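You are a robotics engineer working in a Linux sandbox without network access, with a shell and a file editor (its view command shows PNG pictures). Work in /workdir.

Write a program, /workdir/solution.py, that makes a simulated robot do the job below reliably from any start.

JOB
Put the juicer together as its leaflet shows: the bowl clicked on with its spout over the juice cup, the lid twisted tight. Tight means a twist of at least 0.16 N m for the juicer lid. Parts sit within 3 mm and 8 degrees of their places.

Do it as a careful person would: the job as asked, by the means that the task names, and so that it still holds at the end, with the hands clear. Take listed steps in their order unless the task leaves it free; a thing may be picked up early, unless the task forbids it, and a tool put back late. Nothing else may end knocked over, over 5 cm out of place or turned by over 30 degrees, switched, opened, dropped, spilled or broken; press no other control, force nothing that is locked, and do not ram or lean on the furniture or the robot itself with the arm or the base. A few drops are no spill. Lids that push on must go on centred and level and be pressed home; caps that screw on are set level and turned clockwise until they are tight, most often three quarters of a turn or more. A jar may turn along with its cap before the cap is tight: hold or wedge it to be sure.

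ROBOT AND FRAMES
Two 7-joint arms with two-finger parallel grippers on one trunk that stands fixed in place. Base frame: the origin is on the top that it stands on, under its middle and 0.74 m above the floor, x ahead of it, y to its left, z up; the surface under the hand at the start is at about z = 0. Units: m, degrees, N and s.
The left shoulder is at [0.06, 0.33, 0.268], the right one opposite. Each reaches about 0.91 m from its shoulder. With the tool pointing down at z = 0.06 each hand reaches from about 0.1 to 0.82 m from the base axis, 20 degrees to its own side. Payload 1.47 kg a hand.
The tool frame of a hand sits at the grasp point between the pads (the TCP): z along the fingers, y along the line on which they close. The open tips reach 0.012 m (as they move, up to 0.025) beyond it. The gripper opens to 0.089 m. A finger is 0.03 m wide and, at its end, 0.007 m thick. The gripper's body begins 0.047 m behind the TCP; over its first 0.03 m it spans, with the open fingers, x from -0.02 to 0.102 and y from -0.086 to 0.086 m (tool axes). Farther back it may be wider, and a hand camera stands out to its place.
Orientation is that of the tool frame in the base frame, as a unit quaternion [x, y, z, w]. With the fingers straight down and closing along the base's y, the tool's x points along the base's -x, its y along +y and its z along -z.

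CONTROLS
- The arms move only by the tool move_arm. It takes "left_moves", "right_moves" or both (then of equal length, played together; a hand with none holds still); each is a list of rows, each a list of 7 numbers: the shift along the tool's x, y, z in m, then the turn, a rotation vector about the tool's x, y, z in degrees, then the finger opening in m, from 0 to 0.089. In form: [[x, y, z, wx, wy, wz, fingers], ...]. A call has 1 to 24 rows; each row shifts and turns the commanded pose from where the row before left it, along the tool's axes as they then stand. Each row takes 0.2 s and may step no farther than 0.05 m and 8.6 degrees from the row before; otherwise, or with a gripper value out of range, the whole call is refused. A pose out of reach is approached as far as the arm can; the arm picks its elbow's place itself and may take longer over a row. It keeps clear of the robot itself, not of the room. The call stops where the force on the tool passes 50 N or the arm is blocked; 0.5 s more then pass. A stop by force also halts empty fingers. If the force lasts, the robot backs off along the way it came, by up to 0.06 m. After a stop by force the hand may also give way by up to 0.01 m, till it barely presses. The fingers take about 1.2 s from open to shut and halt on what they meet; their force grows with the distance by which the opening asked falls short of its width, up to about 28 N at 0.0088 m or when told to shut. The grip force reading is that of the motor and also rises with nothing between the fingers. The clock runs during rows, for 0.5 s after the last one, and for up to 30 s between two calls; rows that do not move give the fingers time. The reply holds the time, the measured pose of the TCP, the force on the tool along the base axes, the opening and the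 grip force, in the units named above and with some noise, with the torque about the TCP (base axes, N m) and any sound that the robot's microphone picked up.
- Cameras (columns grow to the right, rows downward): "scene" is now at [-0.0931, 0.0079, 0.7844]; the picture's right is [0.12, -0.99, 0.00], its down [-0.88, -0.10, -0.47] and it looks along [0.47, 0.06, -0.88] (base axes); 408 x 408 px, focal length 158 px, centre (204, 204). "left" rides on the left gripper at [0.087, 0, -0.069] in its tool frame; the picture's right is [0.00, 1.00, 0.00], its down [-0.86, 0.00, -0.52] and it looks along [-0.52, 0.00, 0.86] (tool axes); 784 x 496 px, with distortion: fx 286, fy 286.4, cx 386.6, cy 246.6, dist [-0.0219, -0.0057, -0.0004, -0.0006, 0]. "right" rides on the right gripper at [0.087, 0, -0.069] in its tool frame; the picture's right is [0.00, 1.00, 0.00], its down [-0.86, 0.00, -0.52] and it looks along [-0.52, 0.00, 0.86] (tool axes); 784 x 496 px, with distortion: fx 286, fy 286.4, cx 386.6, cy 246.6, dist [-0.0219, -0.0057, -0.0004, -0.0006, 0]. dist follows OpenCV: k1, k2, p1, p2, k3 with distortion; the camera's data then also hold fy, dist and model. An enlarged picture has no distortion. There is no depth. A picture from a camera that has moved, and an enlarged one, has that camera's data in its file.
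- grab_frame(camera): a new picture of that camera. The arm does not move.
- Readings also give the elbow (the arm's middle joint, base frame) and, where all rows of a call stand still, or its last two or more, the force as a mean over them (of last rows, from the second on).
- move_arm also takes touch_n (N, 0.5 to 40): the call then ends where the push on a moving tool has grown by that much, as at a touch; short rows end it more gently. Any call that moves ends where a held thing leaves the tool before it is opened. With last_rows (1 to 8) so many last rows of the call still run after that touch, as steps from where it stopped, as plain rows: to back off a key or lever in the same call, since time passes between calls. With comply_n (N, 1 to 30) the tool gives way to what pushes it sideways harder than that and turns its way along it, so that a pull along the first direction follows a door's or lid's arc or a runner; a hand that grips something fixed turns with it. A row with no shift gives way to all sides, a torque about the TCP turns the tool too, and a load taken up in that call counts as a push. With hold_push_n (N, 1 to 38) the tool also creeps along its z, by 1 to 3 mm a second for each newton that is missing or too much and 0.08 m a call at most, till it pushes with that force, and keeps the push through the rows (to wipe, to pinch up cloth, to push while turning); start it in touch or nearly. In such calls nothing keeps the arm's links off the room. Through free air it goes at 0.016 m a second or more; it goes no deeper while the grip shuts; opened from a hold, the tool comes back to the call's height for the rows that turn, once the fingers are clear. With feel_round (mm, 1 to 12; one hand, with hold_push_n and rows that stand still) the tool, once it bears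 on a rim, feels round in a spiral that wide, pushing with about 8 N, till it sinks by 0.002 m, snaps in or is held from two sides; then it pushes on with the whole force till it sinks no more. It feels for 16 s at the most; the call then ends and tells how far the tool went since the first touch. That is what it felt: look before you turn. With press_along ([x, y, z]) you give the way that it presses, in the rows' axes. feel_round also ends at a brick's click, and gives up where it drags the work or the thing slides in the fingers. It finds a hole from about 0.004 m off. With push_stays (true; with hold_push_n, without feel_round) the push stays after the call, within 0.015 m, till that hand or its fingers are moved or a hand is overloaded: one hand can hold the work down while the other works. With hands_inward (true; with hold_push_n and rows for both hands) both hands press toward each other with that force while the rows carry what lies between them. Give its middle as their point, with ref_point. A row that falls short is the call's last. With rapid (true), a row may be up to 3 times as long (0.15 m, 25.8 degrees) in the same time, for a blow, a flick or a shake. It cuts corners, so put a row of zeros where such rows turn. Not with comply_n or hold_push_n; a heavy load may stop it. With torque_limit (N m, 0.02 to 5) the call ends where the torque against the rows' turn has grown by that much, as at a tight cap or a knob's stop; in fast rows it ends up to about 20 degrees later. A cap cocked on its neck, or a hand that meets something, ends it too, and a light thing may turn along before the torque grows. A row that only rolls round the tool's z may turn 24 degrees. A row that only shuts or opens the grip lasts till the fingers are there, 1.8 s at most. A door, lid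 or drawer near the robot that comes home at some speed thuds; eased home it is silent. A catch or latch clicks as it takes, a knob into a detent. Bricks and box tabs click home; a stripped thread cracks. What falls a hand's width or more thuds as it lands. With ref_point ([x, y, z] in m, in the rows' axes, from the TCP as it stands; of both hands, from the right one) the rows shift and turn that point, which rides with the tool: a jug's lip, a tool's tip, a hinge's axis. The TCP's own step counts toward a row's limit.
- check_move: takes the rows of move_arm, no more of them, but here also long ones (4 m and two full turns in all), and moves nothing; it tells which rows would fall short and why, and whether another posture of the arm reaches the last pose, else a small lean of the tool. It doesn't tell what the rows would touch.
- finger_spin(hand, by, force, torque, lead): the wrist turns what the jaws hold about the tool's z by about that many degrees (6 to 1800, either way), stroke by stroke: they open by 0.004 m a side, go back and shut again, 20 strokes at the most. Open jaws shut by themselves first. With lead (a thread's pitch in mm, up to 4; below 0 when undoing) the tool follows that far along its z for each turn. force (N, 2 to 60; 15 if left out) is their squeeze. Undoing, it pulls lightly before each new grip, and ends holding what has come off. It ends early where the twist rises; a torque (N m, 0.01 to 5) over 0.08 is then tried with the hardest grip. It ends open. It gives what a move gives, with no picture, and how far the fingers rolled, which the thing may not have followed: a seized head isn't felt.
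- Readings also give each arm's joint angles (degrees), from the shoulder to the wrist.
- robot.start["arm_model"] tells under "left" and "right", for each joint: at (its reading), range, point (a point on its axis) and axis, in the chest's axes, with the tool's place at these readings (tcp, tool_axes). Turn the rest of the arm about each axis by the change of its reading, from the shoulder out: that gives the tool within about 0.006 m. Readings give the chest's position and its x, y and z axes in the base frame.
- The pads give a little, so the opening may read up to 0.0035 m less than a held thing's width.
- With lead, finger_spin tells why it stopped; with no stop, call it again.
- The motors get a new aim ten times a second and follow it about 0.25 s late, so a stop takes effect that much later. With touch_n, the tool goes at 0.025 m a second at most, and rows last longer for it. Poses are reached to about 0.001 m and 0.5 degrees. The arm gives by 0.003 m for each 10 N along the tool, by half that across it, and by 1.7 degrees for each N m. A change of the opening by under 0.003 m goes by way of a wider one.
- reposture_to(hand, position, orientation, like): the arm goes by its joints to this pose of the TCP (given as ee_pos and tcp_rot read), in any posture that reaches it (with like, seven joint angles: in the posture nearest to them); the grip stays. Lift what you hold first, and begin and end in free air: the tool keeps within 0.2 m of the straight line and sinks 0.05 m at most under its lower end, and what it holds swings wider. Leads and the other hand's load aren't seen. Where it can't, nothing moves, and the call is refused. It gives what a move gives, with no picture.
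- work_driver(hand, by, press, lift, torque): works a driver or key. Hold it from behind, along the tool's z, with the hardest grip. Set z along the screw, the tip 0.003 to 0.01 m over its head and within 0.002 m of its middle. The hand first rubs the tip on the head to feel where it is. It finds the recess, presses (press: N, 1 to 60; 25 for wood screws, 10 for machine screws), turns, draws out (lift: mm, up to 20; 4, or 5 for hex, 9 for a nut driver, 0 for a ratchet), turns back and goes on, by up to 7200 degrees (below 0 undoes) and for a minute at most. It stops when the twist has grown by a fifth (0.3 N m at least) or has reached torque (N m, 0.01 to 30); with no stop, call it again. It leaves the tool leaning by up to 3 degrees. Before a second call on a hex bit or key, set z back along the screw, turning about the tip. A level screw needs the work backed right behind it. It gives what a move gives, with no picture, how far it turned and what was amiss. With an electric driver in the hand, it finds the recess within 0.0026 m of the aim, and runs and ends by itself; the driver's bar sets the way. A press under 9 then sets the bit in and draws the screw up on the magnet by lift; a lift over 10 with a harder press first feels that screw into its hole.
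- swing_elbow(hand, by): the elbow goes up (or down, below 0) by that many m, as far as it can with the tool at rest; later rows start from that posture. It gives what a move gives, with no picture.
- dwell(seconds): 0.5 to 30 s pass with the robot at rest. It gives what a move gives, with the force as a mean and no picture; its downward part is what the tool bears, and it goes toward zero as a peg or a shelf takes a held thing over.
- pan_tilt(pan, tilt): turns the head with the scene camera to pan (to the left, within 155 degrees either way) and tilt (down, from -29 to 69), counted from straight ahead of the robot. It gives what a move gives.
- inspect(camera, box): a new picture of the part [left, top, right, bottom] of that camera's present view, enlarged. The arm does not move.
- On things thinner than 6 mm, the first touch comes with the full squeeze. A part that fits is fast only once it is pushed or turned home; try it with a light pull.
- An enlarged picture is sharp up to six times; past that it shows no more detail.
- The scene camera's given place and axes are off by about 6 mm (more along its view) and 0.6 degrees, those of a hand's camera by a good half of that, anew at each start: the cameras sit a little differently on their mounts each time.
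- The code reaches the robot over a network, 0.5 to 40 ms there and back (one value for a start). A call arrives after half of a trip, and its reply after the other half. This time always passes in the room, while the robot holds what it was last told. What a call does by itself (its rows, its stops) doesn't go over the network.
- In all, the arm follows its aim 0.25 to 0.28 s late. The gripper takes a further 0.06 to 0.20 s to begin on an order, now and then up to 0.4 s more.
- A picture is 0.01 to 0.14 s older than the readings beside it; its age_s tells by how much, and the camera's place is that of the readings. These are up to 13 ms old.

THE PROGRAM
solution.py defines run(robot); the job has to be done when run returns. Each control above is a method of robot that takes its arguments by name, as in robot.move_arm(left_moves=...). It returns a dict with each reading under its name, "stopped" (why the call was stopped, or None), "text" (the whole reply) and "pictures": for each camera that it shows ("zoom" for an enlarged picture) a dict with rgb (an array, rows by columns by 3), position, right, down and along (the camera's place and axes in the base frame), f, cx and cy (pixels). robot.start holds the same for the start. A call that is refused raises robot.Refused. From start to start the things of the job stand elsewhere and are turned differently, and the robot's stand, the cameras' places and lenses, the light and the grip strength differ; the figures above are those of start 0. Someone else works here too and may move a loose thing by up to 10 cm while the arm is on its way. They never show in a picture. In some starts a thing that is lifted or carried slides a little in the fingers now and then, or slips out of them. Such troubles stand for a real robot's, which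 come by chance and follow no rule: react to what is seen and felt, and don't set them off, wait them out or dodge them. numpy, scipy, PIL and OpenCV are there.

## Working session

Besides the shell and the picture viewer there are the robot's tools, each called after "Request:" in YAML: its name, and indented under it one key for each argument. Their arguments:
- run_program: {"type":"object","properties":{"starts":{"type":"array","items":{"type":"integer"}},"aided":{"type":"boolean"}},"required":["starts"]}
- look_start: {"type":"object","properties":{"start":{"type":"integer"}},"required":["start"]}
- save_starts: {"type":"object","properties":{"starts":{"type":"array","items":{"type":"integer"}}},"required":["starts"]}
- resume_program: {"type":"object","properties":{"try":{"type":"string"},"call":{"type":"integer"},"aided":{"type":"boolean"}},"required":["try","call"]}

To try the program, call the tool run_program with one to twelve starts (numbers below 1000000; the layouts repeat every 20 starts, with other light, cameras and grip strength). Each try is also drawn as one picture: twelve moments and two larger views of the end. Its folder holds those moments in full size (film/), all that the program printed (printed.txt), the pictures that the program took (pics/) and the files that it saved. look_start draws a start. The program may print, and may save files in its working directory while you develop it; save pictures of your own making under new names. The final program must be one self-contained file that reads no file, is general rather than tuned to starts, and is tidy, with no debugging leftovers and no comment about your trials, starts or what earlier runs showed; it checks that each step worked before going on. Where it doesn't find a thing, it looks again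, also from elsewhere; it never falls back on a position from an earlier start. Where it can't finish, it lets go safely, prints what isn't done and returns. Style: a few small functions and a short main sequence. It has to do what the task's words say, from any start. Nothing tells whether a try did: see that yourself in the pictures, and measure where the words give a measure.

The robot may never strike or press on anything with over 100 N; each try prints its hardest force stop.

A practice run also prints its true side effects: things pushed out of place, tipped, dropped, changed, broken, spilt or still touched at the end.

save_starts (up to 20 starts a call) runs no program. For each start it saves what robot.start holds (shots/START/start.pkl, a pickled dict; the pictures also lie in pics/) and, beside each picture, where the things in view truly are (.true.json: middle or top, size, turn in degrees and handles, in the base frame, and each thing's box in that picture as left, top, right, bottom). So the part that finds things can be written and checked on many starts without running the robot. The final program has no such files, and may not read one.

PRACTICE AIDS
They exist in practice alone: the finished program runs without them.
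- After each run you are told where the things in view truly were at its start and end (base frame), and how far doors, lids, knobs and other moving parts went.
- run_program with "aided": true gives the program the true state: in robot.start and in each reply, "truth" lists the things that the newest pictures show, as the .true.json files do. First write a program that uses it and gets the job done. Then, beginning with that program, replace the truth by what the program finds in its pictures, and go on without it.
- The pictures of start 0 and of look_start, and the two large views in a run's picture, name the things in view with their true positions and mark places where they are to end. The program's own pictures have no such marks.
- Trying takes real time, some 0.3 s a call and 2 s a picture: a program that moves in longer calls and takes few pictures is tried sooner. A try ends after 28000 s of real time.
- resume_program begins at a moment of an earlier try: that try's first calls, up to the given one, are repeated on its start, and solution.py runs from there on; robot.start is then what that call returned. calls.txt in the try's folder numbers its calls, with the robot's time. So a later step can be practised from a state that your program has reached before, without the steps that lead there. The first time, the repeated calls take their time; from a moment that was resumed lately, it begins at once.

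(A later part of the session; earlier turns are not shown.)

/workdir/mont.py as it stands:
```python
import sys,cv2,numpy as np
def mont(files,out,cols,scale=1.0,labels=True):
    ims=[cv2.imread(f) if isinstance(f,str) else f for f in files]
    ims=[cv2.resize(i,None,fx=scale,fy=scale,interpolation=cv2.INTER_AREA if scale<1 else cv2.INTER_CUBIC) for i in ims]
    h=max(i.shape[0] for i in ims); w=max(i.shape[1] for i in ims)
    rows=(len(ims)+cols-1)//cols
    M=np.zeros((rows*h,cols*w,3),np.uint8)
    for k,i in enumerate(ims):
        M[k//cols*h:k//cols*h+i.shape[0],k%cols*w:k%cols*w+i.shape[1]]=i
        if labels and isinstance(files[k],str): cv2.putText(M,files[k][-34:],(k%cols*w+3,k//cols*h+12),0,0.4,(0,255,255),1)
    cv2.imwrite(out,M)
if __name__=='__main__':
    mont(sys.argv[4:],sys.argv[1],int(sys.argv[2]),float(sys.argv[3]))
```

```bash
cd /workdir; ls runs/002_start0 runs/002_start0/*/; cat runs/002_start0/calls.txt; python mont.py v/a.png 3 1.3 runs/002_start0/pics/*zoom*.png
```

```text
runs/002_start0:
calls.txt
film
film.png
pics
printed.txt
solution.py

runs/002_start0/film/:
00_0s.png
01_0s.png
02_0s.png
03_7s.png
04_7s.png
05_7s.png
06_7s.png
07_7s.png
08_7s.png
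09_7s.png
10_7s.png
11_7s.png

runs/002_start0/pics/:
000_left.json
000_left.png
000_right.json
000_right.png
000_scene.json
000_scene.png
003_zoom.json
003_zoom.png
004_zoom.json
004_zoom.png
005_zoom.json
005_zoom.png
006_zoom.json
006_zoom.png
007_zoom.json
007_zoom.png
008_zoom.json
008_zoom.png
011_left.json
011_left.png
012_zoom.json
012_zoom.png
1 2.4 s move_arm
2 3.5 s move_arm
3 3.5 s inspect
4 3.6 s inspect
5 3.6 s inspect
6 3.6 s inspect
7 3.7 s inspect
8 3.7 s inspect
9 6.8 s move_arm
10 6.9 s grab_frame
11 6.9 s inspect
```

View /workdir/runs/002_start0/film.png

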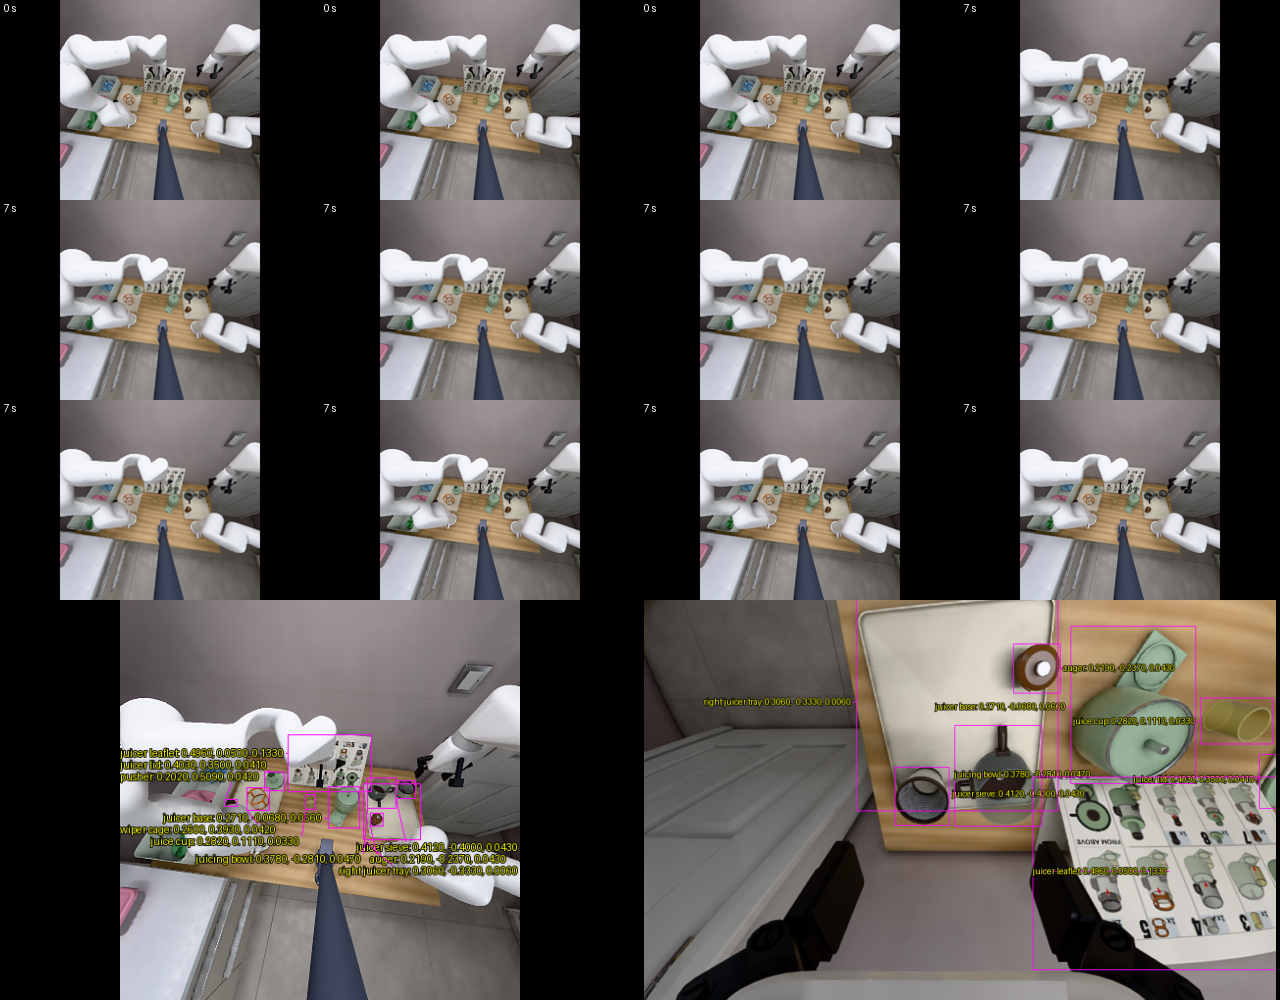

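View /workdir/v/a.png

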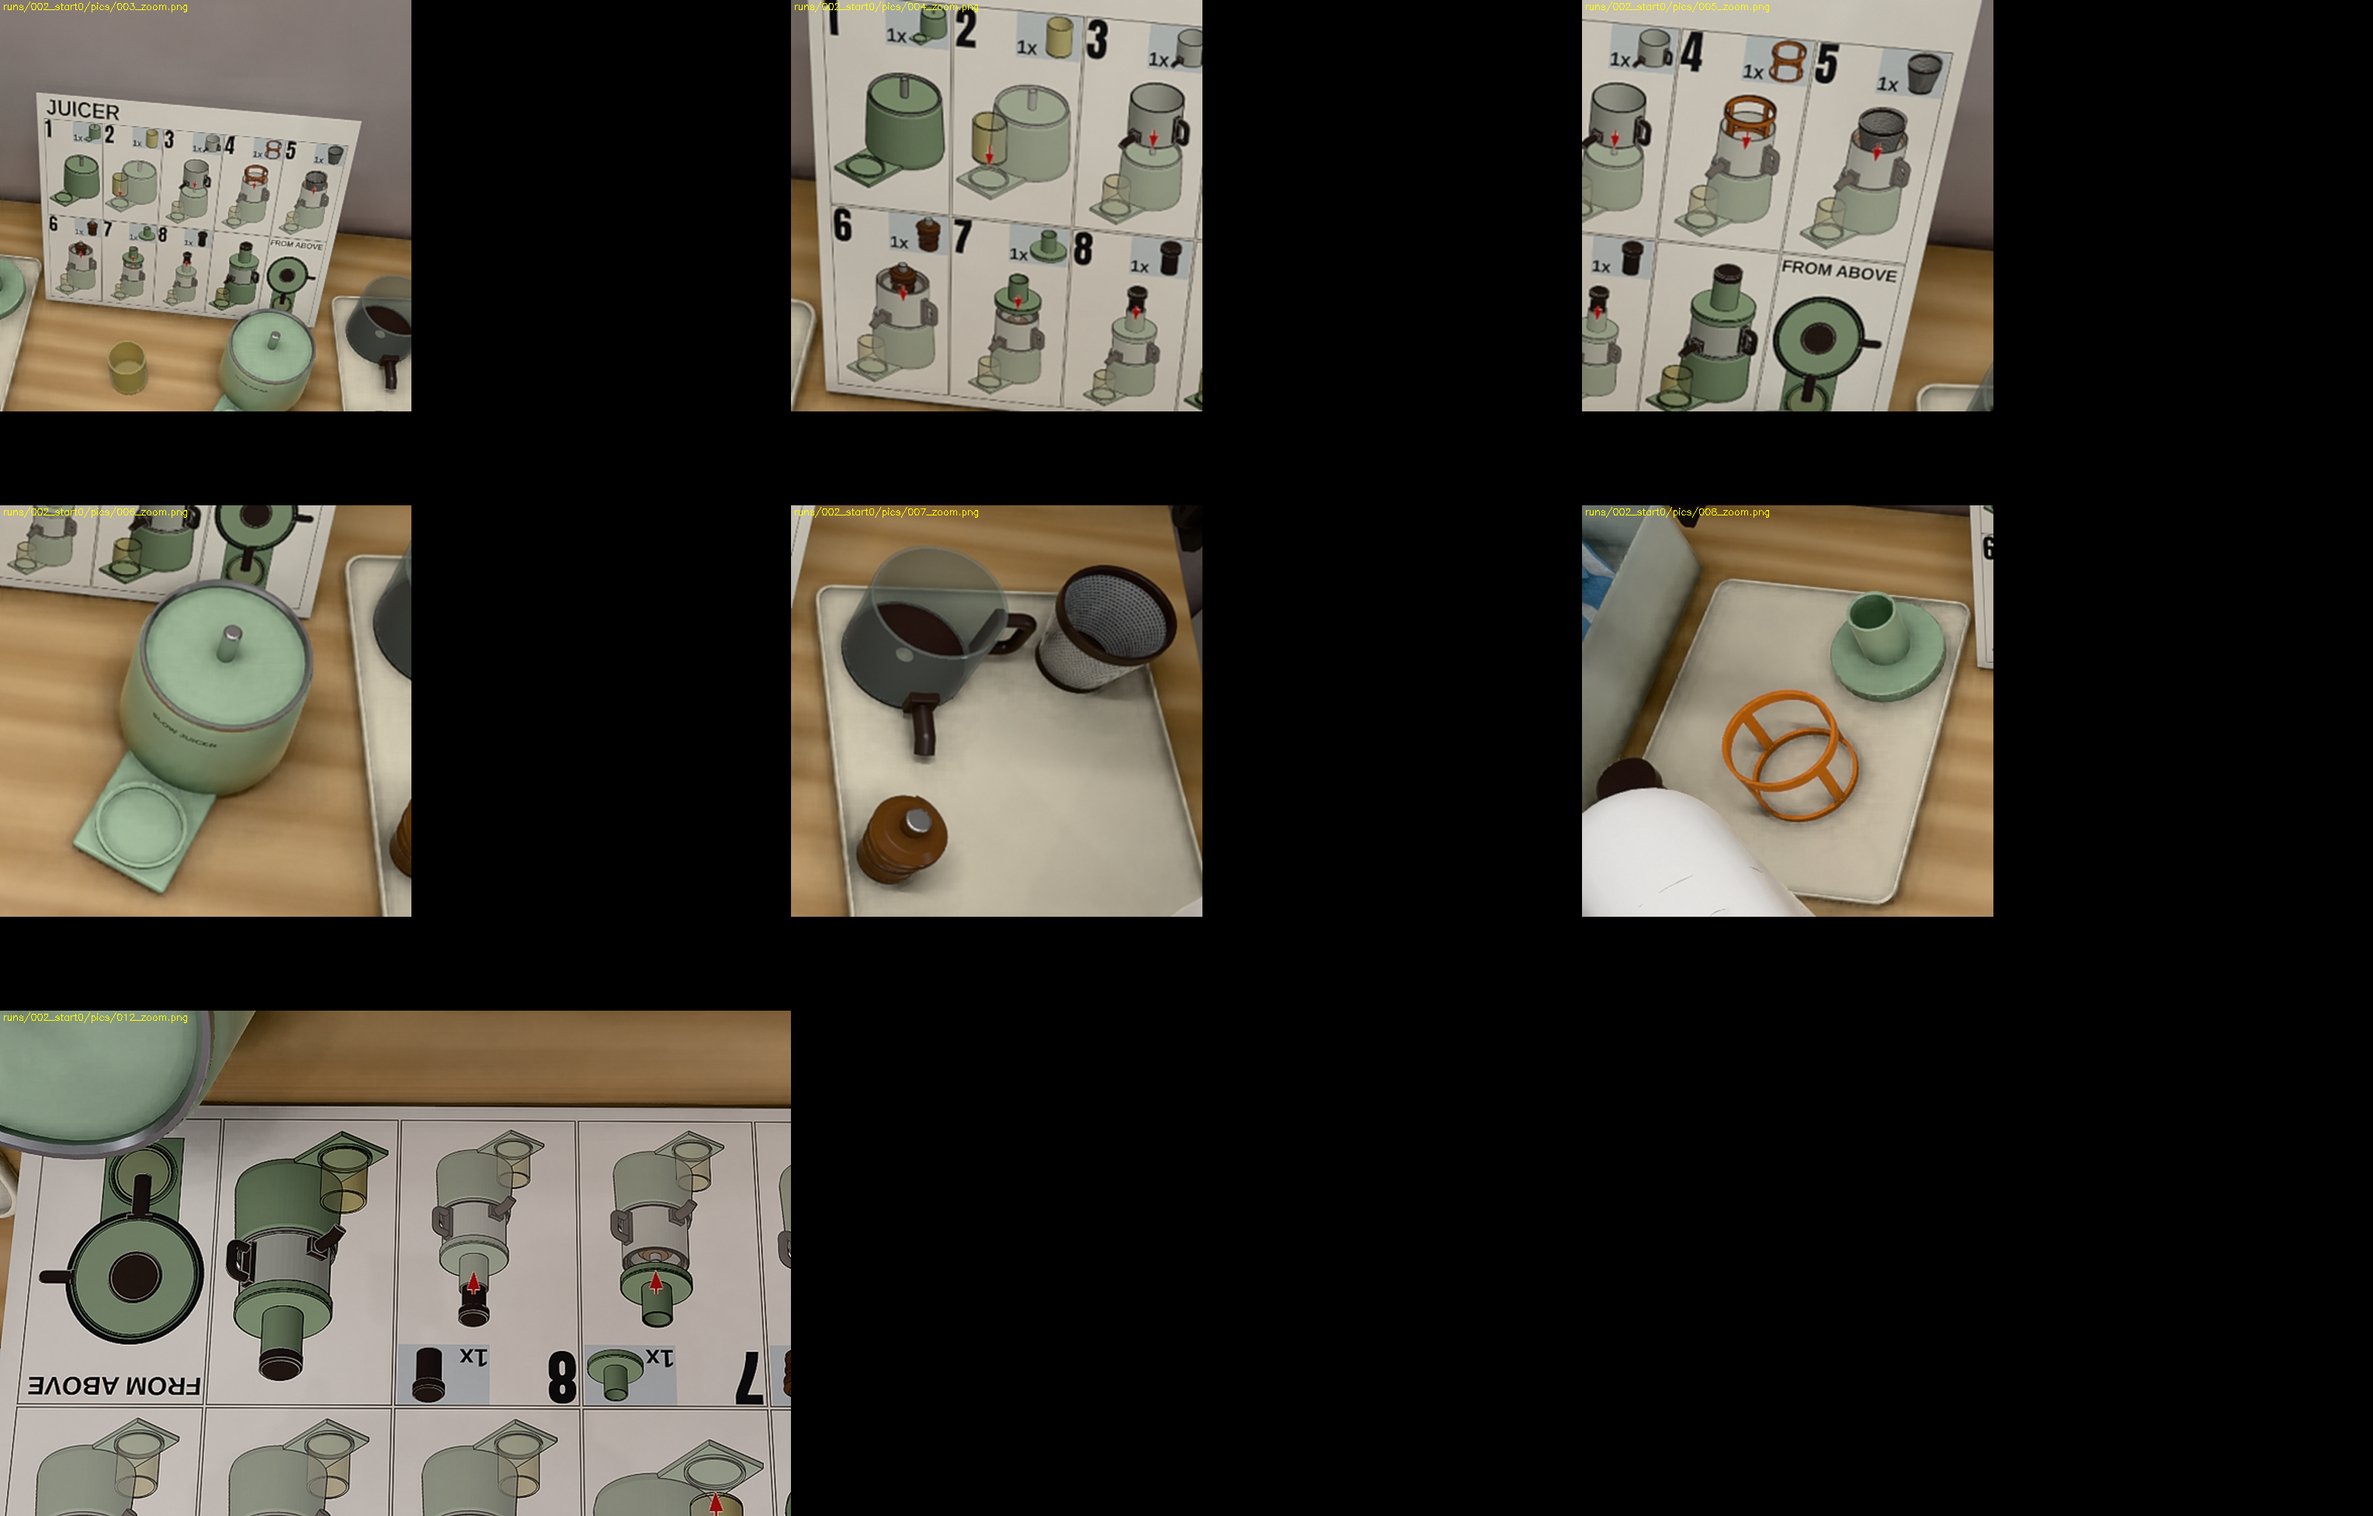

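```bash
cd /workdir; cat > lib0.py <<'E'
import numpy as np, cv2, pickle
from scipy.spatial.transform import Rotation as Rot
np.set_printoptions(precision=4,suppress=True,linewidth=160)
def down(yaw, lean=0):
    return Rot.from_euler('z', yaw, degrees=True) * Rot.from_quat([0,1,0,0]) * Rot.from_euler('y', lean, degrees=True)
def proj(c,P):
    d=np.atleast_2d(P)-c['position']; z=d@c['along']
    return np.c_[c['cx']+c['f']*(d@c['right'])/z, c['cy']+c.get('fy',c['f'])*(d@c['down'])/z]
class Bot:
    def __init__(s, robot):
        s.r = robot; s.last = robot.start; s.g={h:min(0.089,s.last[h+'_grip_width']) for h in('left','right')}; s.shots=[]; s.truth={}; s.upd(robot.start)
    def upd(s,r):
        for t in r.get('truth',[]) or []: s.truth[t['name']]=t
    def pose(s, h):
        return np.array(s.last[h+'_ee_pos']), Rot.from_quat(s.last[h+'_tcp_rot'])
    def show(s,h,tag=''):
        L=s.last; p,R=s.pose(h); M=R.as_matrix()
        print(f"{tag} t={L['time_s']} {h} p={p} yaw={np.degrees(np.arctan2(-M[1,0],-M[0,0])):.1f} tilt={np.degrees(M[:2,2]).round(1)} F={L[h+'_force']} T={L[h+'_wrist_torque']} w={L[h+'_grip_width']} gf={L[h+'_grasp_force']} stop={L['stopped']}", {k:v for k,v in L.items() if 'sound' in k or 'heard' in k} or '')
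        ex=[l for l in L['text'].split('\n') if not l.startswith(('time_s','left','right','chest','head'))]
        if ex: print('    TEXT',ex)
    def rows(s,h,rows,tag='',**kw):
        s.last = s.r.move_arm(**{h+'_moves': [list(map(float,x)) for x in rows]}, **kw); s.g[h]=rows[-1][6]
        if tag is not None: s.show(h,tag)
    def go(s, h, p, R, g=None, step=0.045, tag='go', still=0, **kw):
        if g is None: g=s.g[h]
        p0, R0 = s.pose(h); p=np.array(p)
        rv = (R0.inv()*R).as_rotvec()
        n = int(max(1, np.ceil(np.linalg.norm(p-p0)/step), np.ceil(np.degrees(np.linalg.norm(rv))/8)))
        rows=[]
        for i in range(n):
            Ri = R0*Rot.from_rotvec(rv*i/n)
            rows.append([*Ri.inv().apply((p-p0)/n), *np.degrees(rv/n), g])
        rows+= [[0]*6+[g]]*still
        for i in range(0,len(rows),24):
            s.rows(h,rows[i:i+24],None,**kw)
            if s.last['stopped']: break
        if tag is not None: s.show(h,f'{tag} {p}')
        return s.last
    def grip(s,h,g,n=1): s.rows(h,[[0]*6+[g]]*n,'grip')
    def cam(s,h):
        if h=='scene':
            c=dict(s.r.start['pictures'].get('scene') or s.scene); return c
        p,R=s.pose(h)
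        return dict(position=p+R.apply([0.0865,0,-0.069]),right=R.apply([0,1,0]),down=R.apply([-0.8558,0,-0.5172]),along=R.apply([-0.5172,0,0.8558]),f=286,cx=386.6,cy=246.6)
    def zoom(s,h,P,rad,tag=''):
        c=s.cam(h); u,v=proj(c,P)[0]; r=rad*c['f']/((np.array(P)-c['position'])@c['along'])
        W,H=(408,408) if h=='scene' else (784,496); rx=r*W/H
        box=[int(max(0,u-rx)),int(max(0,v-r)),int(min(W,u+rx)),int(min(H,v+r))]
        return s.box(h,box,tag)
    def box(s,h,box,tag=''):
        r=s.r.inspect(camera=h,box=box); s.upd(r); pic=dict(r['pictures']['zoom']); pic['tag']=tag; pic['cam']=h; pic['truth']=r.get('truth')
        if h!='scene': pic['tcp']=s.last[h+'_ee_pos']; pic['rot']=s.last[h+'_tcp_rot']
        s.shots.append(pic); cv2.imwrite(f'z{len(s.shots)-1:02d}_{tag}.png',pic['rgb'][...,::-1]); pickle.dump(s.shots,open('shots.pkl','wb'))
        return pic
E
cat > body.py <<'E'
def run(robot):
    b = Bot(robot); T=b.truth
    b.go('left', [0.3,0.42,0.33], down(0))
    b.last=robot.dwell(seconds=1); b.show('left','dwell')
    b.rows('left',[[0]*6+[0.089]]*2,'zero')
    b.rows('left',[[0.001,0,0,0,0,0,0.089]]*1,'1mm')
    b.rows('left',[[0.001,0,0,0,0,0,0.089]]*1,'1mm')
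    b.go('left', [0.3,0.42,0.33], down(0))
    b.go('left', [0.3,0.42,0.33], down(0))
    def survey(h,name,rad,yaws,zt=0.16,c=None):
        c=np.array(T[name]['centre']) if c is None else np.array(c)
        R=down(0); 
        b.go(h,[c[0]+0.0865,c[1],zt+0.03],R,still=1); b.zoom(h,c,rad,name.split()[-1]+'_top')
        for y in yaws:
            R=down(y); d=np.array([np.cos(np.radians(y)),np.sin(np.radians(y)),0])
            b.go(h,np.r_[(c-0.12*d)[:2],zt],R,still=1); b.zoom(h,c,rad,name.split()[-1]+f'_{y}')
    survey('left','wiper cage',0.07,[0,60])
    survey('left','juicer lid',0.07,[0])
    survey('left','pusher',0.05,[70])
    survey('left','juice cup',0.05,[-70])
    b.go('left', [0.3,0.42,0.3], down(0))
    survey('right','juicing bowl',0.09,[0,-60])
    survey('right','juicer sieve',0.06,[0])
    survey('right','auger',0.05,[60])
    survey('right','juicer base',0.12,[70,0],zt=0.2)
E
cat lib0.py body.py > solution.py
```

```text
(no output)
```

Request:
run_program:
  starts: [0]
  aided: true

```text
start 0: the program ran to its end; ended at 49 s after 46 calls; force stops 0; side effects: none; picture: runs/003_start0/film.png
truly, at the start (base frame, m): juicer base middle [0.271, -0.068, 0.066], turned -114.0 degrees; wiper cage middle [0.26, 0.393, 0.042], turned 152.0 degrees; juicer sieve middle [0.412, -0.4, 0.043], turned -85.0 degrees; auger middle [0.219, -0.237, 0.043], turned 93.0 degrees; pusher middle [0.202, 0.509, 0.042], turned 73.0 degrees; juice cup middle [0.282, 0.111, 0.033], turned 53.0 degrees; juicing bowl middle [0.378, -0.281, 0.047], turned -85.0 degrees; juicer lid middle [0.403, 0.35, 0.041], turned -90.0 degrees; juicer leaflet middle [0.496, 0.05, 0.133], turned -90.0 degrees; right juicer tray middle [0.306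, -0.333, 0.006], turned -85.0 degrees
truly, at the end (base frame, m): juicer base middle [0.271, -0.068, 0.066], turned -114.0 degrees; wiper cage middle [0.26, 0.393, 0.042], turned 152.0 degrees; juicer sieve middle [0.412, -0.4, 0.043], turned -85.0 degrees; auger middle [0.219, -0.237, 0.043], turned 93.0 degrees; pusher middle [0.202, 0.509, 0.042], turned 73.0 degrees; juice cup middle [0.282, 0.111, 0.033], turned 53.0 degrees; juicing bowl middle [0.378, -0.281, 0.047], turned -85.0 degrees; juicer lid middle [0.403, 0.35, 0.041], turned -90.0 degrees; left juicer tray middle [0.308, 0.415, 0.006], turned -90.0 degrees; right juicer tray middle [0.306, -0.333, 0.006], turned -85.0 degrees; juicer leaflet middle [0.496, 0.05, 0.133], turned -90.0 degrees; laundry basket middle [0.203, 0.685, 0.055], turned -90.0 degrees; pink t-shirt middle [0.195, 0.696, 0.034], its own corners (two of the hem, then the upper outer ends) [[0.231, 0.636, 0.006], [0.209, 0.677, 0.005], [0.245, 0.773, 0.009], [0.104, 0.653, 0.005]], the middle of its top edge [0.15, 0.771, 0.013], 24% lying open; blue striped towel middle [0.412, 0.691, 0.029], its own corners [[0.422, 0.744, 0.005], [0.375, 0.61, 0.005], [0.429, 0.654, 0.047], [0.487, 0.791, 0.014]], 21% lying open
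1 0.3474 0.1582] yaw=0.1 tilt=[0.1 0.1] F=[-0.1, 0.3, -0.2] T=[0.02, -0.01, -0.01] w=0.0889 gf=0.1 stop=None 
go [0.2885 0.509  0.19  ] t=18.5 left p=[0.2898 0.5112 0.19  ] yaw=0.1 tilt=[ 0.  -0.1] F=[-0.1, -0.8, 0.0] T=[0.01, 0.01, 0.01] w=0.0889 gf=0.0 stop=None 
go [0.161  0.3962 0.16  ] t=20.3 left p=[0.2111 0.4413 0.1726] yaw=41.7 tilt=[ 0.  -0.1] F=[0.6, -0.6, -0.6] T=[0.02, 0.0, -0.01] w=0.0889 gf=0.2 stop=None 
go [0.3685 0.111  0.19  ] t=23.5 left p=[0.3692 0.109  0.191 ] yaw=-0.3 tilt=[-0.1 -0.1] F=[-0.5, -0.3, 0.3] T=[-0.02, -0.01, -0.02] w=0.0889 gf=0.1 stop=None 
go [0.241  0.2238 0.16  ] t=26.1 left p=[0.2399 0.2241 0.1576] yaw=-69.8 tilt=[ 0.3 -0. ] F=[0.0, 0.1, 0.1] T=[0.01, 0.04, -0.01] w=0.0889 gf=0.0 stop=None 
go [0.3  0.42 0.3 ] t=28.5 left p=[0.3016 0.4211 0.3024] yaw=0.2 tilt=[-0.1  0.3] F=[0.6, -0.9, 0.0] T=[-0.01, 0.01, -0.02] w=0.0889 gf=0.0 stop=None 
go [ 0.4645 -0.281   0.19  ] t=30.3 right p=[ 0.4645 -0.281   0.1917] yaw=0.1 tilt=[-0.1 -0. ] F=[-0.9, 0.9, 0.0] T=[-0.01, 0.01, 0.0] w=0.089 gf=0.1 stop=None 
go [ 0.258 -0.281  0.16 ] t=32.1 right p=[ 0.257  -0.28    0.1601] yaw=-0.0 tilt=[0.1 0. ] F=[0.6, 1.0, 0.3] T=[0.02, -0.03, 0.03] w=0.089 gf=0.1 stop=None 
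go [ 0.318  -0.1771  0.16  ] t=34.5 right p=[ 0.3199 -0.1779  0.158 ] yaw=-60.2 tilt=[0. 0.] F=[0.3, -0.3, 0.9] T=[0.03, -0.01, 0.04] w=0.089 gf=0.1 stop=None 
go [ 0.4985 -0.4     0.19  ] t=37.0 right p=[ 0.4976 -0.4004  0.1911] yaw=-0.0 tilt=[-0.3 -0.1] F=[0.1, 0.4, 0.5] T=[0.01, 0.0, 0.01] w=0.089 gf=0.1 stop=None 
go [ 0.292 -0.4    0.16 ] t=38.8 right p=[ 0.2907 -0.3996  0.1563] yaw=-0.1 tilt=[ 0.3 -0.2] F=[0.2, 1.0, -0.1] T=[-0.02, 0.04, -0.01] w=0.089 gf=0.1 stop=None 
go [ 0.3055 -0.237   0.19  ] t=40.4 right p=[ 0.3055 -0.2349  0.1912] yaw=-0.0 tilt=[0.2 0.1] F=[-0.6, -0.9, -0.1] T=[-0.01, -0.02, 0.01] w=0.089 gf=0.0 stop=None 
go [ 0.159  -0.3409  0.16  ] t=42.0 right p=[ 0.2401 -0.2833  0.1781] yaw=26.9 tilt=[0.  0.5] F=[-0.3, 0.3, 0.9] T=[0.02, -0.03, 0.0] w=0.089 gf=0.0 stop=None 
go [ 0.3575 -0.068   0.23  ] t=44.0 right p=[ 0.3618 -0.0666  0.2312] yaw=-0.2 tilt=[-0.2 -0.1] F=[0.4, -0.7, -0.9] T=[0.07, -0.02, 0.0] w=0.089 gf=0.0 stop=None 
go [ 0.23   -0.1808  0.2   ] t=46.6 right p=[ 0.2302 -0.1832  0.1973] yaw=70.0 tilt=[-0.1  0.1] F=[-1.0, 0.2, 0.1] T=[-0.04, 0.02, -0.03] w=0.089 gf=0.0 stop=None 
go [ 0.151 -0.068  0.2  ] t=49.3 right p=[ 0.1486 -0.0679  0.2005] yaw=0.3 tilt=[ 0.2 -0.3] F=[-0.2, -0.3, 0.6] T=[0.01, -0.03, 0.0] w=0.089 gf=0.0 stop=None
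```

```bash
cd /workdir; head -12 runs/003_start0/printed.txt; ls runs/003_start0; python mont.py v/a.png 4 0.6 runs/003_start0/z*.png
```

```text
go [0.3  0.42 0.33] t=3.0 left p=[0.2997 0.4194 0.3328] yaw=-0.0 tilt=[0. 0.] F=[0.3, -0.5, 0.2] T=[-0.03, 0.0, 0.0] w=0.0889 gf=0.0 stop=None 
dwell t=4.5 left p=[0.2996 0.4194 0.3328] yaw=-0.0 tilt=[0. 0.] F=[0.4, 0.4, -0.2] T=[0.02, -0.01, 0.01] w=0.0889 gf=0.1 stop=None 
zero t=6.2 left p=[0.2986 0.4204 0.3317] yaw=-0.0 tilt=[0. 0.] F=[-0.4, 0.5, -0.2] T=[0.01, 0.03, -0.01] w=0.0889 gf=0.0 stop=None 
1mm t=7.0 left p=[0.2987 0.4203 0.3318] yaw=0.1 tilt=[0. 0.] F=[-0.1, 0.2, -0.3] T=[-0.01, -0.01, -0.01] w=0.0889 gf=0.0 stop=None 
1mm t=7.7 left p=[0.2978 0.4202 0.3318] yaw=-0.0 tilt=[0. 0.] F=[0.0, 0.1, -0.9] T=[-0.01, 0.0, -0.04] w=0.0889 gf=0.2 stop=None 
go [0.3  0.42 0.33] t=8.5 left p=[0.2999 0.4194 0.3293] yaw=-0.0 tilt=[0. 0.] F=[0.2, 0.1, -1.7] T=[0.0, -0.01, -0.03] w=0.0889 gf=0.1 stop=None 
go [0.3  0.42 0.33] t=9.2 left p=[0.2994 0.4205 0.3294] yaw=-0.0 tilt=[0. 0.] F=[0.3, 0.4, -0.2] T=[-0.02, -0.01, -0.02] w=0.0889 gf=0.1 stop=None 
go [0.3465 0.393  0.19  ] t=10.8 left p=[0.3464 0.3927 0.19  ] yaw=-0.0 tilt=[-0.1  0. ] F=[0.1, 0.3, 0.4] T=[0.01, -0.02, -0.02] w=0.0889 gf=0.0 stop=None 
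go [0.14  0.393 0.16 ] t=12.2 left p=[0.2248 0.3928 0.1712] yaw=0.1 tilt=[0.1 0. ] F=[0.7, -0.1, -0.8] T=[-0.01, -0.03, 0.03] w=0.0889 gf=0.0 stop=None 
go [0.2    0.2891 0.16  ] t=13.0 left p=[0.2249 0.3929 0.1713] yaw=0.1 tilt=[0. 0.] F=[0.1, -0.4, -0.5] T=[-0.01, 0.01, 0.01] w=0.0889 gf=0.1 stop=None 
go [0.4895 0.35   0.19  ] t=15.0 left p=[0.4894 0.352  0.1898] yaw=0.0 tilt=[-0.1  0.1] F=[-0.3, -0.1, 0.1] T=[0.0, 0.0, 0.01] w=0.0889 gf=0.0 stop=None 
go [0.283 0.35  0.16 ] t=16.9 left p=[0.2831 0.3474 0.1582] yaw=0.1 tilt=[0.1 0.1] F=[-0.1, 0.3, -0.2] T=[0.02, -0.01, -0.01] w=0.0889 gf=0.1 stop=None 
calls.txt
film
film.png
pics
printed.txt
shots.pkl
solution.py
z00_cage_top.png
z01_cage_0.png
z02_cage_60.png
z03_lid_top.png
z04_lid_0.png
z05_pusher_top.png
z06_pusher_70.png
z07_cup_top.png
z08_cup_-70.png
z09_bowl_top.png
z10_bowl_0.png
z11_bowl_-60.png
z12_sieve_top.png
z13_sieve_0.png
z14_auger_top.png
z15_auger_60.png
z16_base_top.png
z17_base_70.png
z18_base_0.png
```

View /workdir/v/a.png

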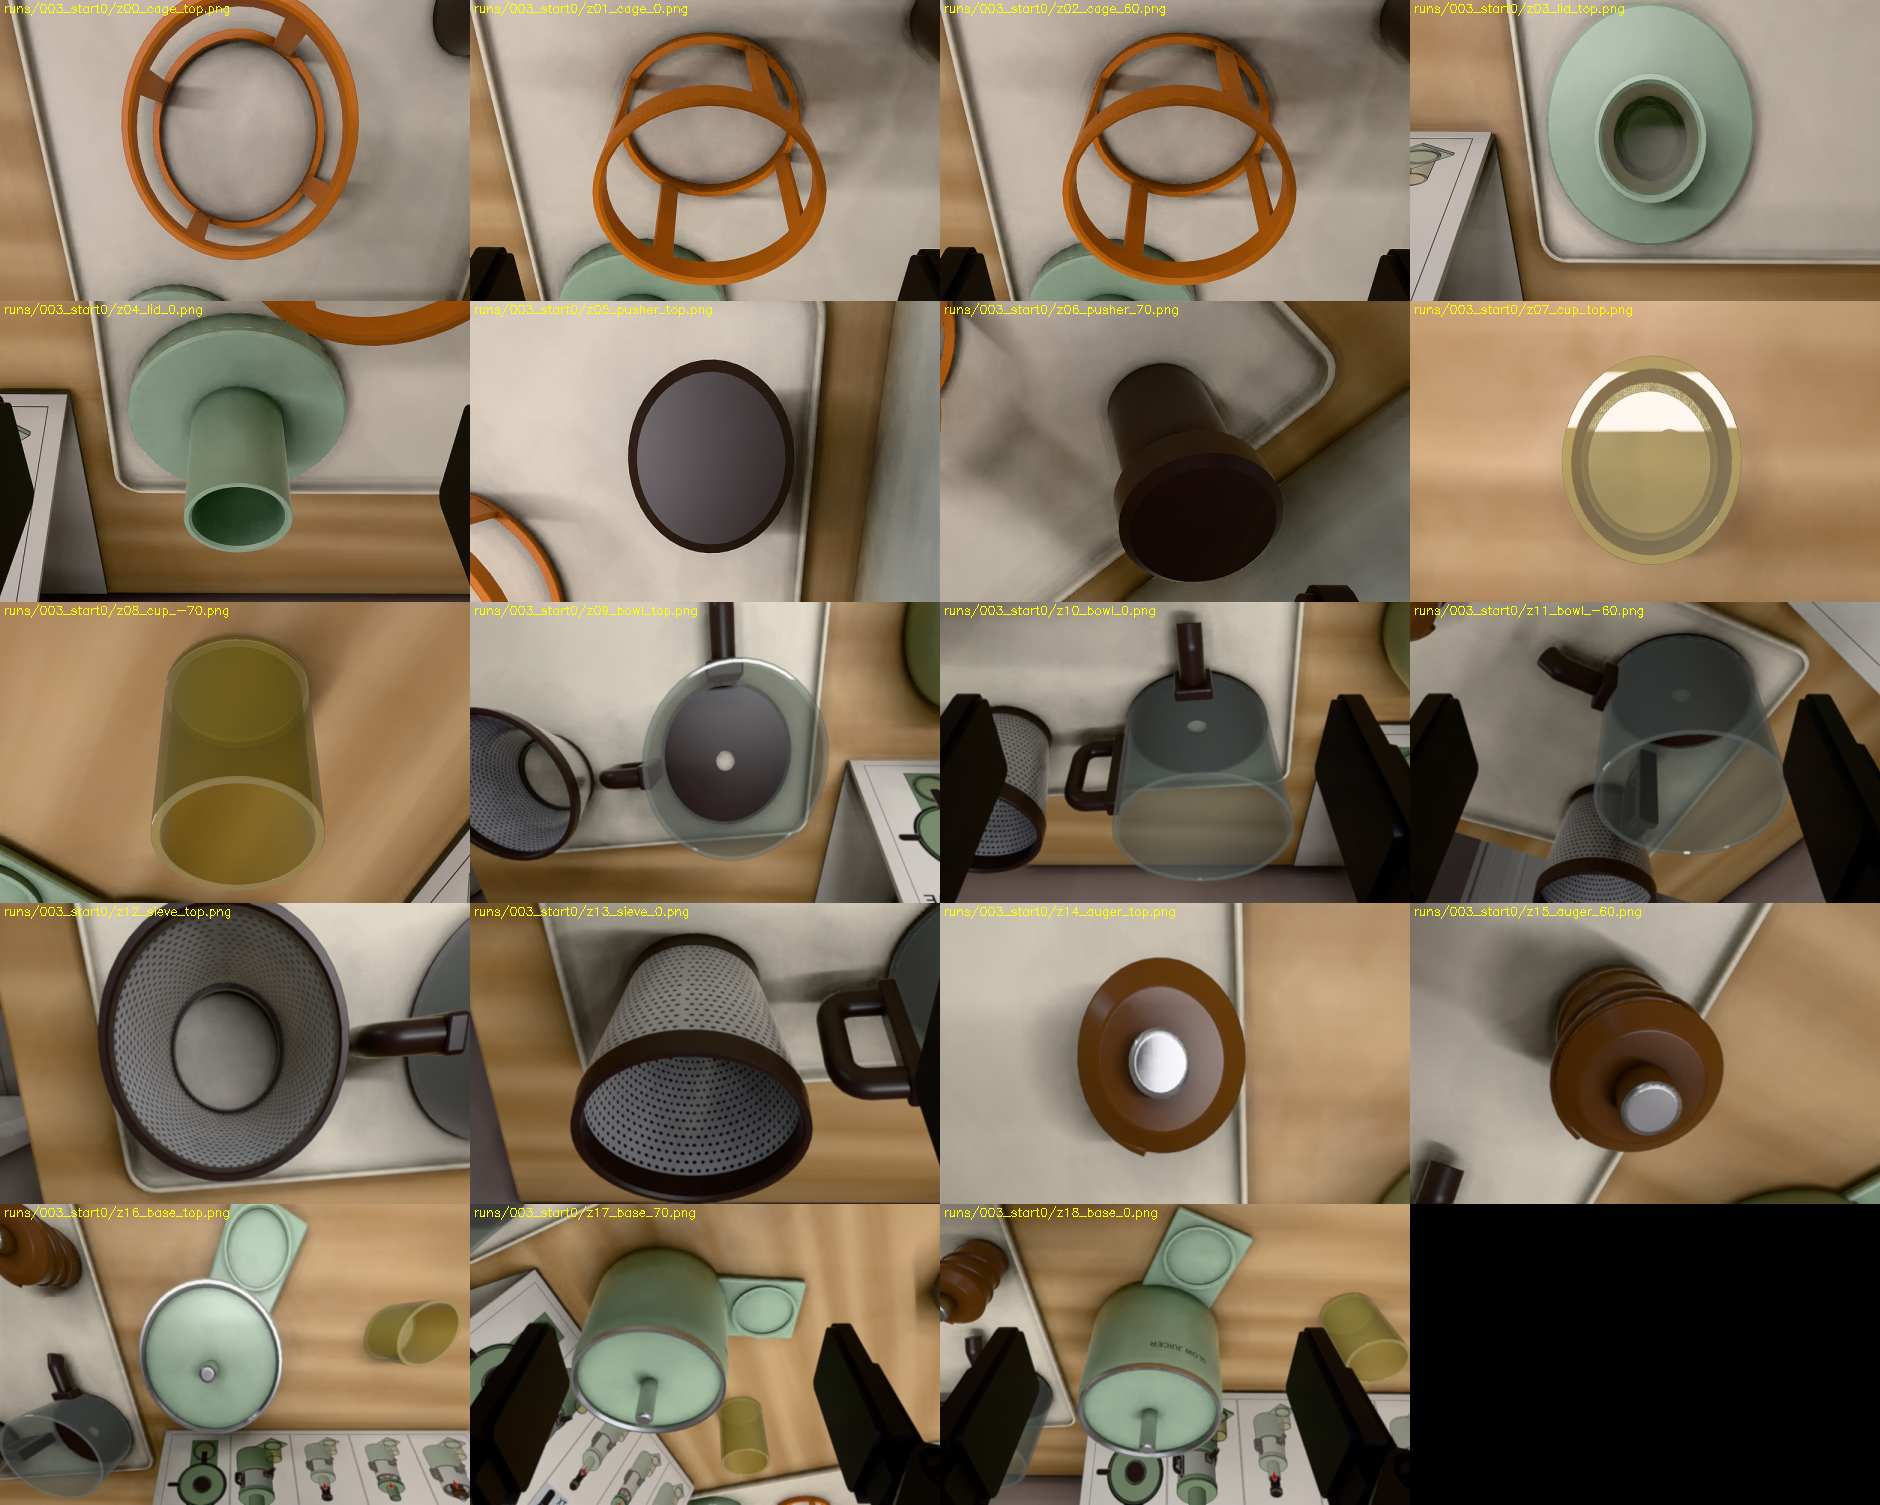

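```bash
cd /workdir; cat > body.py <<'E'
def run(robot):
    b = Bot(robot); T=b.truth
    b.go('left', [0.28,0.12,0.26], down(90))
    b.go('left', [0.28,0.12,0.26], down(90))
    # right camera looks along +y, level
    R=down(90,-59)
    b.go('right',[0.28,-0.2,0.33],down(90))
    b.go('right',[0.28,-0.12,0.27],R,still=2)
    print(b.cam('right'))
    P=b.pose('left')[0]+[0,0,0.04]
    b.zoom('right',P,0.11,'g_open')
    for g in (0.07,0.045,0.02,0.0):
        b.grip('left',g,5); b.zoom('right',P,0.11,f'g_{g}'); print(b.pose('left')[0])
    b.grip('left',0.089,5)
    b.go('left', [0.28,0.12,0.26], down(0))
    b.zoom('right',P+[-0.03,0,0.03],0.14,'g_side')
    print(b.last['text'])
    r=robot.check_move(left_moves=[[0,0,0,0,0,170,0.089],[0,0,0,0,0,-340,0.089],[0.3,0.2,0.1,0,0,0,0.089]]); print(r)
E
cat lib0.py body.py > solution.py
```

```text
(no output)
```

Request:
run_program:
  starts: [0]
  aided: true

```text
start 0: the program ran to its end; ended at 23 s after 17 calls; force stops 0; side effects: none; picture: runs/004_start0/film.png
truly, at the start (base frame, m): juicer base middle [0.271, -0.068, 0.066], turned -114.0 degrees; wiper cage middle [0.26, 0.393, 0.042], turned 152.0 degrees; juicer sieve middle [0.412, -0.4, 0.043], turned -85.0 degrees; auger middle [0.219, -0.237, 0.043], turned 93.0 degrees; pusher middle [0.202, 0.509, 0.042], turned 73.0 degrees; juice cup middle [0.282, 0.111, 0.033], turned 53.0 degrees; juicing bowl middle [0.378, -0.281, 0.047], turned -85.0 degrees; juicer lid middle [0.403, 0.35, 0.041], turned -90.0 degrees; juicer leaflet middle [0.496, 0.05, 0.133], turned -90.0 degrees; right juicer tray middle [0.306, -0.333, 0.006], turned -85.0 degrees
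truly, at the end (base frame, m): juicer base middle [0.271, -0.068, 0.066], turned -114.0 degrees; wiper cage middle [0.26, 0.393, 0.042], turned 152.0 degrees; juicer sieve middle [0.412, -0.4, 0.043], turned -85.0 degrees; auger middle [0.219, -0.237, 0.043], turned 93.0 degrees; pusher middle [0.202, 0.509, 0.042], turned 73.0 degrees; juice cup middle [0.282, 0.111, 0.033], turned 53.0 degrees; juicing bowl middle [0.378, -0.281, 0.047], turned -85.0 degrees; juicer lid middle [0.403, 0.35, 0.041], turned -90.0 degrees; juicer leaflet middle [0.496, 0.05, 0.133], turned -90.0 degrees; right juicer tray middle [0.306, -0.333, 0.006], turned -85.0 degrees; left juicer tray middle [0.308, 0.415, 0.006], turned -90.0 degrees
1]
right_ee_pos: [0.2809, -0.1557, 0.2983]
right_tcp_rot: [-0.68, 0.68, 0.195, 0.193]
right_force: [-0.2, 0.4, -0.2]
right_wrist_torque: [0.0, -0.03, -0.02]
right_grip_width: 0.089
right_grasp_force: 0.0
right_joint angles: [124.2, -115.5, -36.0, 147.9, -56.8, 107.1, -175.8]
right_elbow: [0.2436, -0.5472, 0.177]
left joints allow a turn about the tool's z of: [120.0, -360.0]
chest position: [-0.0001, -0.0, 0.268]
chest axes: [[1.0, 0.0, 0.0], [0.0, 1.0, 0.0], [0.0, 0.0, 1.0]]
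head pan, tilt: [6.7, 61.8]
{'stopped': None, 'text': 'left hand would fall short: row 1, 2, 3 (row 1: joint 1, 2, 7 at its end (1 is at the shoulder); short by 0.001 m and 48.0 degrees; another posture of the arm reaches the last pose)', 'left hand would fall short': 'row 1, 2, 3 (row 1: joint 1, 2, 7 at its end (1 is at the shoulder); short by 0.001 m and 48.0 degrees; another posture of the arm reaches the last pose)', 'truth': [{'name': 'juicer base', 'centre': [0.271, -0.068, 0.066], 'size': [0.126, 0.199, 0.131], 'yaw': -114.0, 'tilt': 0, 'foot_top_z': [0.0, 0.131]}, {'name': 'wiper cage', 'centre': [0.26, 0.393, 0.042], 'size': [0.096, 0.096, 0.076], 'yaw': 152.0, 'tilt': 0, 'foot_top_z': [0.004, 0.08]}, {'name': 'juicer sieve', 'centre': [0.412, -0.4, 0.043], 'size': [0.087, 0.087, 0.078], 'yaw': -85.0, 'tilt': 0, 'foot_top_z': [0.004, 0.082]}, {'name': 'auger', 'centre': [0.219, -0.237, 0.043], 'size': [0.054, 0.054, 0.078], 'yaw': 93.0, 'tilt': 0, 'foot_top_z': [0.004, 0.082]}, {'name': 'pusher', 'centre': [0.202, 0.509, 0.042], 'size': [0.049, 0.049, 0.076], 'yaw': 73.0, 'tilt': 0, 'foot_top_z': [0.004, 0.08]}, {'name': 'juice cup', 'centre': [0.282, 0.111, 0.033], 'size': [0.054, 0.054, 0.066], 'yaw': 53.0, 'tilt': 0, 'foot_top_z': [0.0, 0.066]}, {'name': 'juicing bowl', 'centre': [0.378, -0.281, 0.047], 'size': [0.142, 0.152, 0.085], 'yaw': -85.0, 'tilt': 0, 'foot_top_z': [0.004, 0.089]}, {'name': 'juicer lid', 'centre': [0.403, 0.35, 0.041], 'size': [0.112, 0.112, 0.074], 'yaw': -90.0, 'tilt': 0, 'foot_top_z': [0.004, 0.078]}, {'name': 'juicer leaflet', 'centre': [0.496, 0.05, 0.133], 'size': [0.42, 0.193, 0.265], 'yaw': -90.0, 'tilt': 0, 'foot_top_z': [0.0, 0.265]}, {'name': 'right juicer tray', 'centre': [0.306, -0.333, 0.006], 'size': [0.27, 0.33, 0.011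], 'yaw': -85.0, 'tilt': 0, 'foot_top_z': [0.0, 0.011]}, {'name': 'left juicer tray', 'centre': [0.308, 0.415, 0.006], 'size': [0.27, 0.33, 0.011], 'yaw': -90.0, 'tilt': 0, 'foot_top_z': [0.0, 0.011]}], 'pictures': {}}
```

```bash
cd /workdir; head -16 runs/004_start0/printed.txt | cut -c1-220; cat > rect.py <<'E'
import numpy as np,cv2,pickle,sys
def rect(pic,O,U,V,ur,vr,res=0.0003,grid=0.01):
    us=np.arange(ur[0],ur[1],res); vs=np.arange(vr[1],vr[0],-res)
    P=np.array(O)+us[None,:,None]*np.array(U)+vs[:,None,None]*np.array(V)
    d=P-pic['position']; z=d@pic['along']
    mx=(pic['cx']+pic['f']*(d@pic['right'])/z).astype('f4'); my=(pic['cy']+pic['f']*(d@pic['down'])/z).astype('f4')
    im=cv2.remap(np.ascontiguousarray(pic['rgb'][...,::-1]),mx-0.5,my-0.5,cv2.INTER_LINEAR)
    im=(255*(im/255.)**0.6).astype('u1')
    if grid:
        o=im.copy()
        for u in np.arange(np.ceil(ur[0]/grid)*grid,ur[1],grid):
            x=int(round((u-ur[0])/res)); cv2.line(o,(x,0),(x,im.shape[0]),(0,255,255) if abs(u)>1e-6 else (0,0,255),1); cv2.putText(im,f'{u*100:.0f}',(x+1,10),0,0.33,(255,0,0),1)
        for v in np.arange(np.ceil(vr[0]/grid)*grid,vr[1],grid):
            y=int(round((vr[1]-v)/res)); cv2.line(o,(0,y),(im.shape[1],y),(0,255,255) if abs(v)>1e-6 else (0,0,255),1); cv2.putText(im,f'{v*100:.0f}',(1,y-1),0,0.33,(255,0,0),1)
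        im=cv2.addWeighted(im,0.75,o,0.25,0)
    return im
E
python - <<'E'
from rect import *; from mont import mont
S=pickle.load(open('runs/004_start0/shots.pkl','rb'))
ims=[rect(p,[0.28,0.12,0.26],[1,0,0],[0,0,1],(-0.1,0.1),(-0.04,0.13),0.00033) for p in S[:5]]
ims.append(rect(S[5],[0.28,0.12,0.26],[1,0,0],[0,0,1],(-0.14,0.06),(-0.04,0.13),0.00033))
mont(ims,'v/a.png',3)
E
```

```text
go [0.28 0.12 0.26] t=3.0 left p=[0.2804 0.1205 0.2599] yaw=90.2 tilt=[ 0.2 -0.1] F=[-0.7, 0.1, -0.2] T=[0.0, 0.0, 0.03] w=0.0889 gf=0.0 stop=None 
go [0.28 0.12 0.26] t=3.7 left p=[0.2798 0.1197 0.2605] yaw=89.9 tilt=[-0.3 -0.2] F=[-0.4, -0.3, -0.2] T=[-0.05, 0.0, 0.0] w=0.0889 gf=0.0 stop=None 
go [ 0.28 -0.2   0.33] t=6.7 right p=[ 0.2799 -0.2012  0.3306] yaw=90.0 tilt=[0.2 0. ] F=[0.0, -0.1, -0.2] T=[0.02, 0.01, -0.01] w=0.089 gf=0.1 stop=None 
go [ 0.28 -0.12  0.27] t=8.2 right p=[ 0.2808 -0.1556  0.2982] yaw=89.9 tilt=[-0.2 30.2] F=[-0.2, 0.6, 0.2] T=[-0.01, 0.0, 0.0] w=0.089 gf=0.1 stop=None 
{'position': array([ 0.2809, -0.2655,  0.3112]), 'right': array([-1.    , -0.0008,  0.0027]), 'down': array([0.0021, 0.4541, 0.8909]), 'along': array([-0.0019,  0.8909, -0.4541]), 'f': 286, 'cx': 386.6, 'cy': 246.6}
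grip t=10.5 left p=[0.2797 0.1197 0.26  ] yaw=89.8 tilt=[-0.4 -0.1] F=[0.2, 0.9, 0.5] T=[0.02, -0.01, 0.01] w=0.07 gf=0.3 stop=None 
[0.2797 0.1197 0.26  ]
grip t=12.5 left p=[0.2797 0.1197 0.26  ] yaw=89.8 tilt=[-0.4 -0.1] F=[0.7, 0.6, 0.2] T=[-0.01, 0.01, 0.02] w=0.0447 gf=0.1 stop=None 
[0.2797 0.1197 0.26  ]
grip t=14.5 left p=[0.2797 0.1197 0.26  ] yaw=89.8 tilt=[-0.4 -0.1] F=[-0.4, 0.5, 0.2] T=[0.0, 0.01, 0.01] w=0.0201 gf=0.1 stop=None 
[0.2797 0.1197 0.26  ]
grip t=16.5 left p=[0.2794 0.1197 0.2599] yaw=89.8 tilt=[-0.4 -0.1] F=[-0.7, 0.4, 0.2] T=[0.02, 0.0, 0.03] w=0.0 gf=22.2 stop=None 
[0.2794 0.1197 0.2599]
grip t=19.5 left p=[0.2794 0.1197 0.2598] yaw=89.8 tilt=[-0.4 -0.1] F=[0.2, -0.8, -0.6] T=[0.01, 0.02, 0.02] w=0.0888 gf=0.0 stop=None 
go [0.28 0.12 0.26] t=22.5 left p=[0.2805 0.1201 0.2611] yaw=-0.1 tilt=[-0.1  0. ] F=[1.3, -1.4, 0.0] T=[-0.02, -0.01, -0.01] w=0.0888 gf=0.1 stop=None 
time_s: 22.5
```

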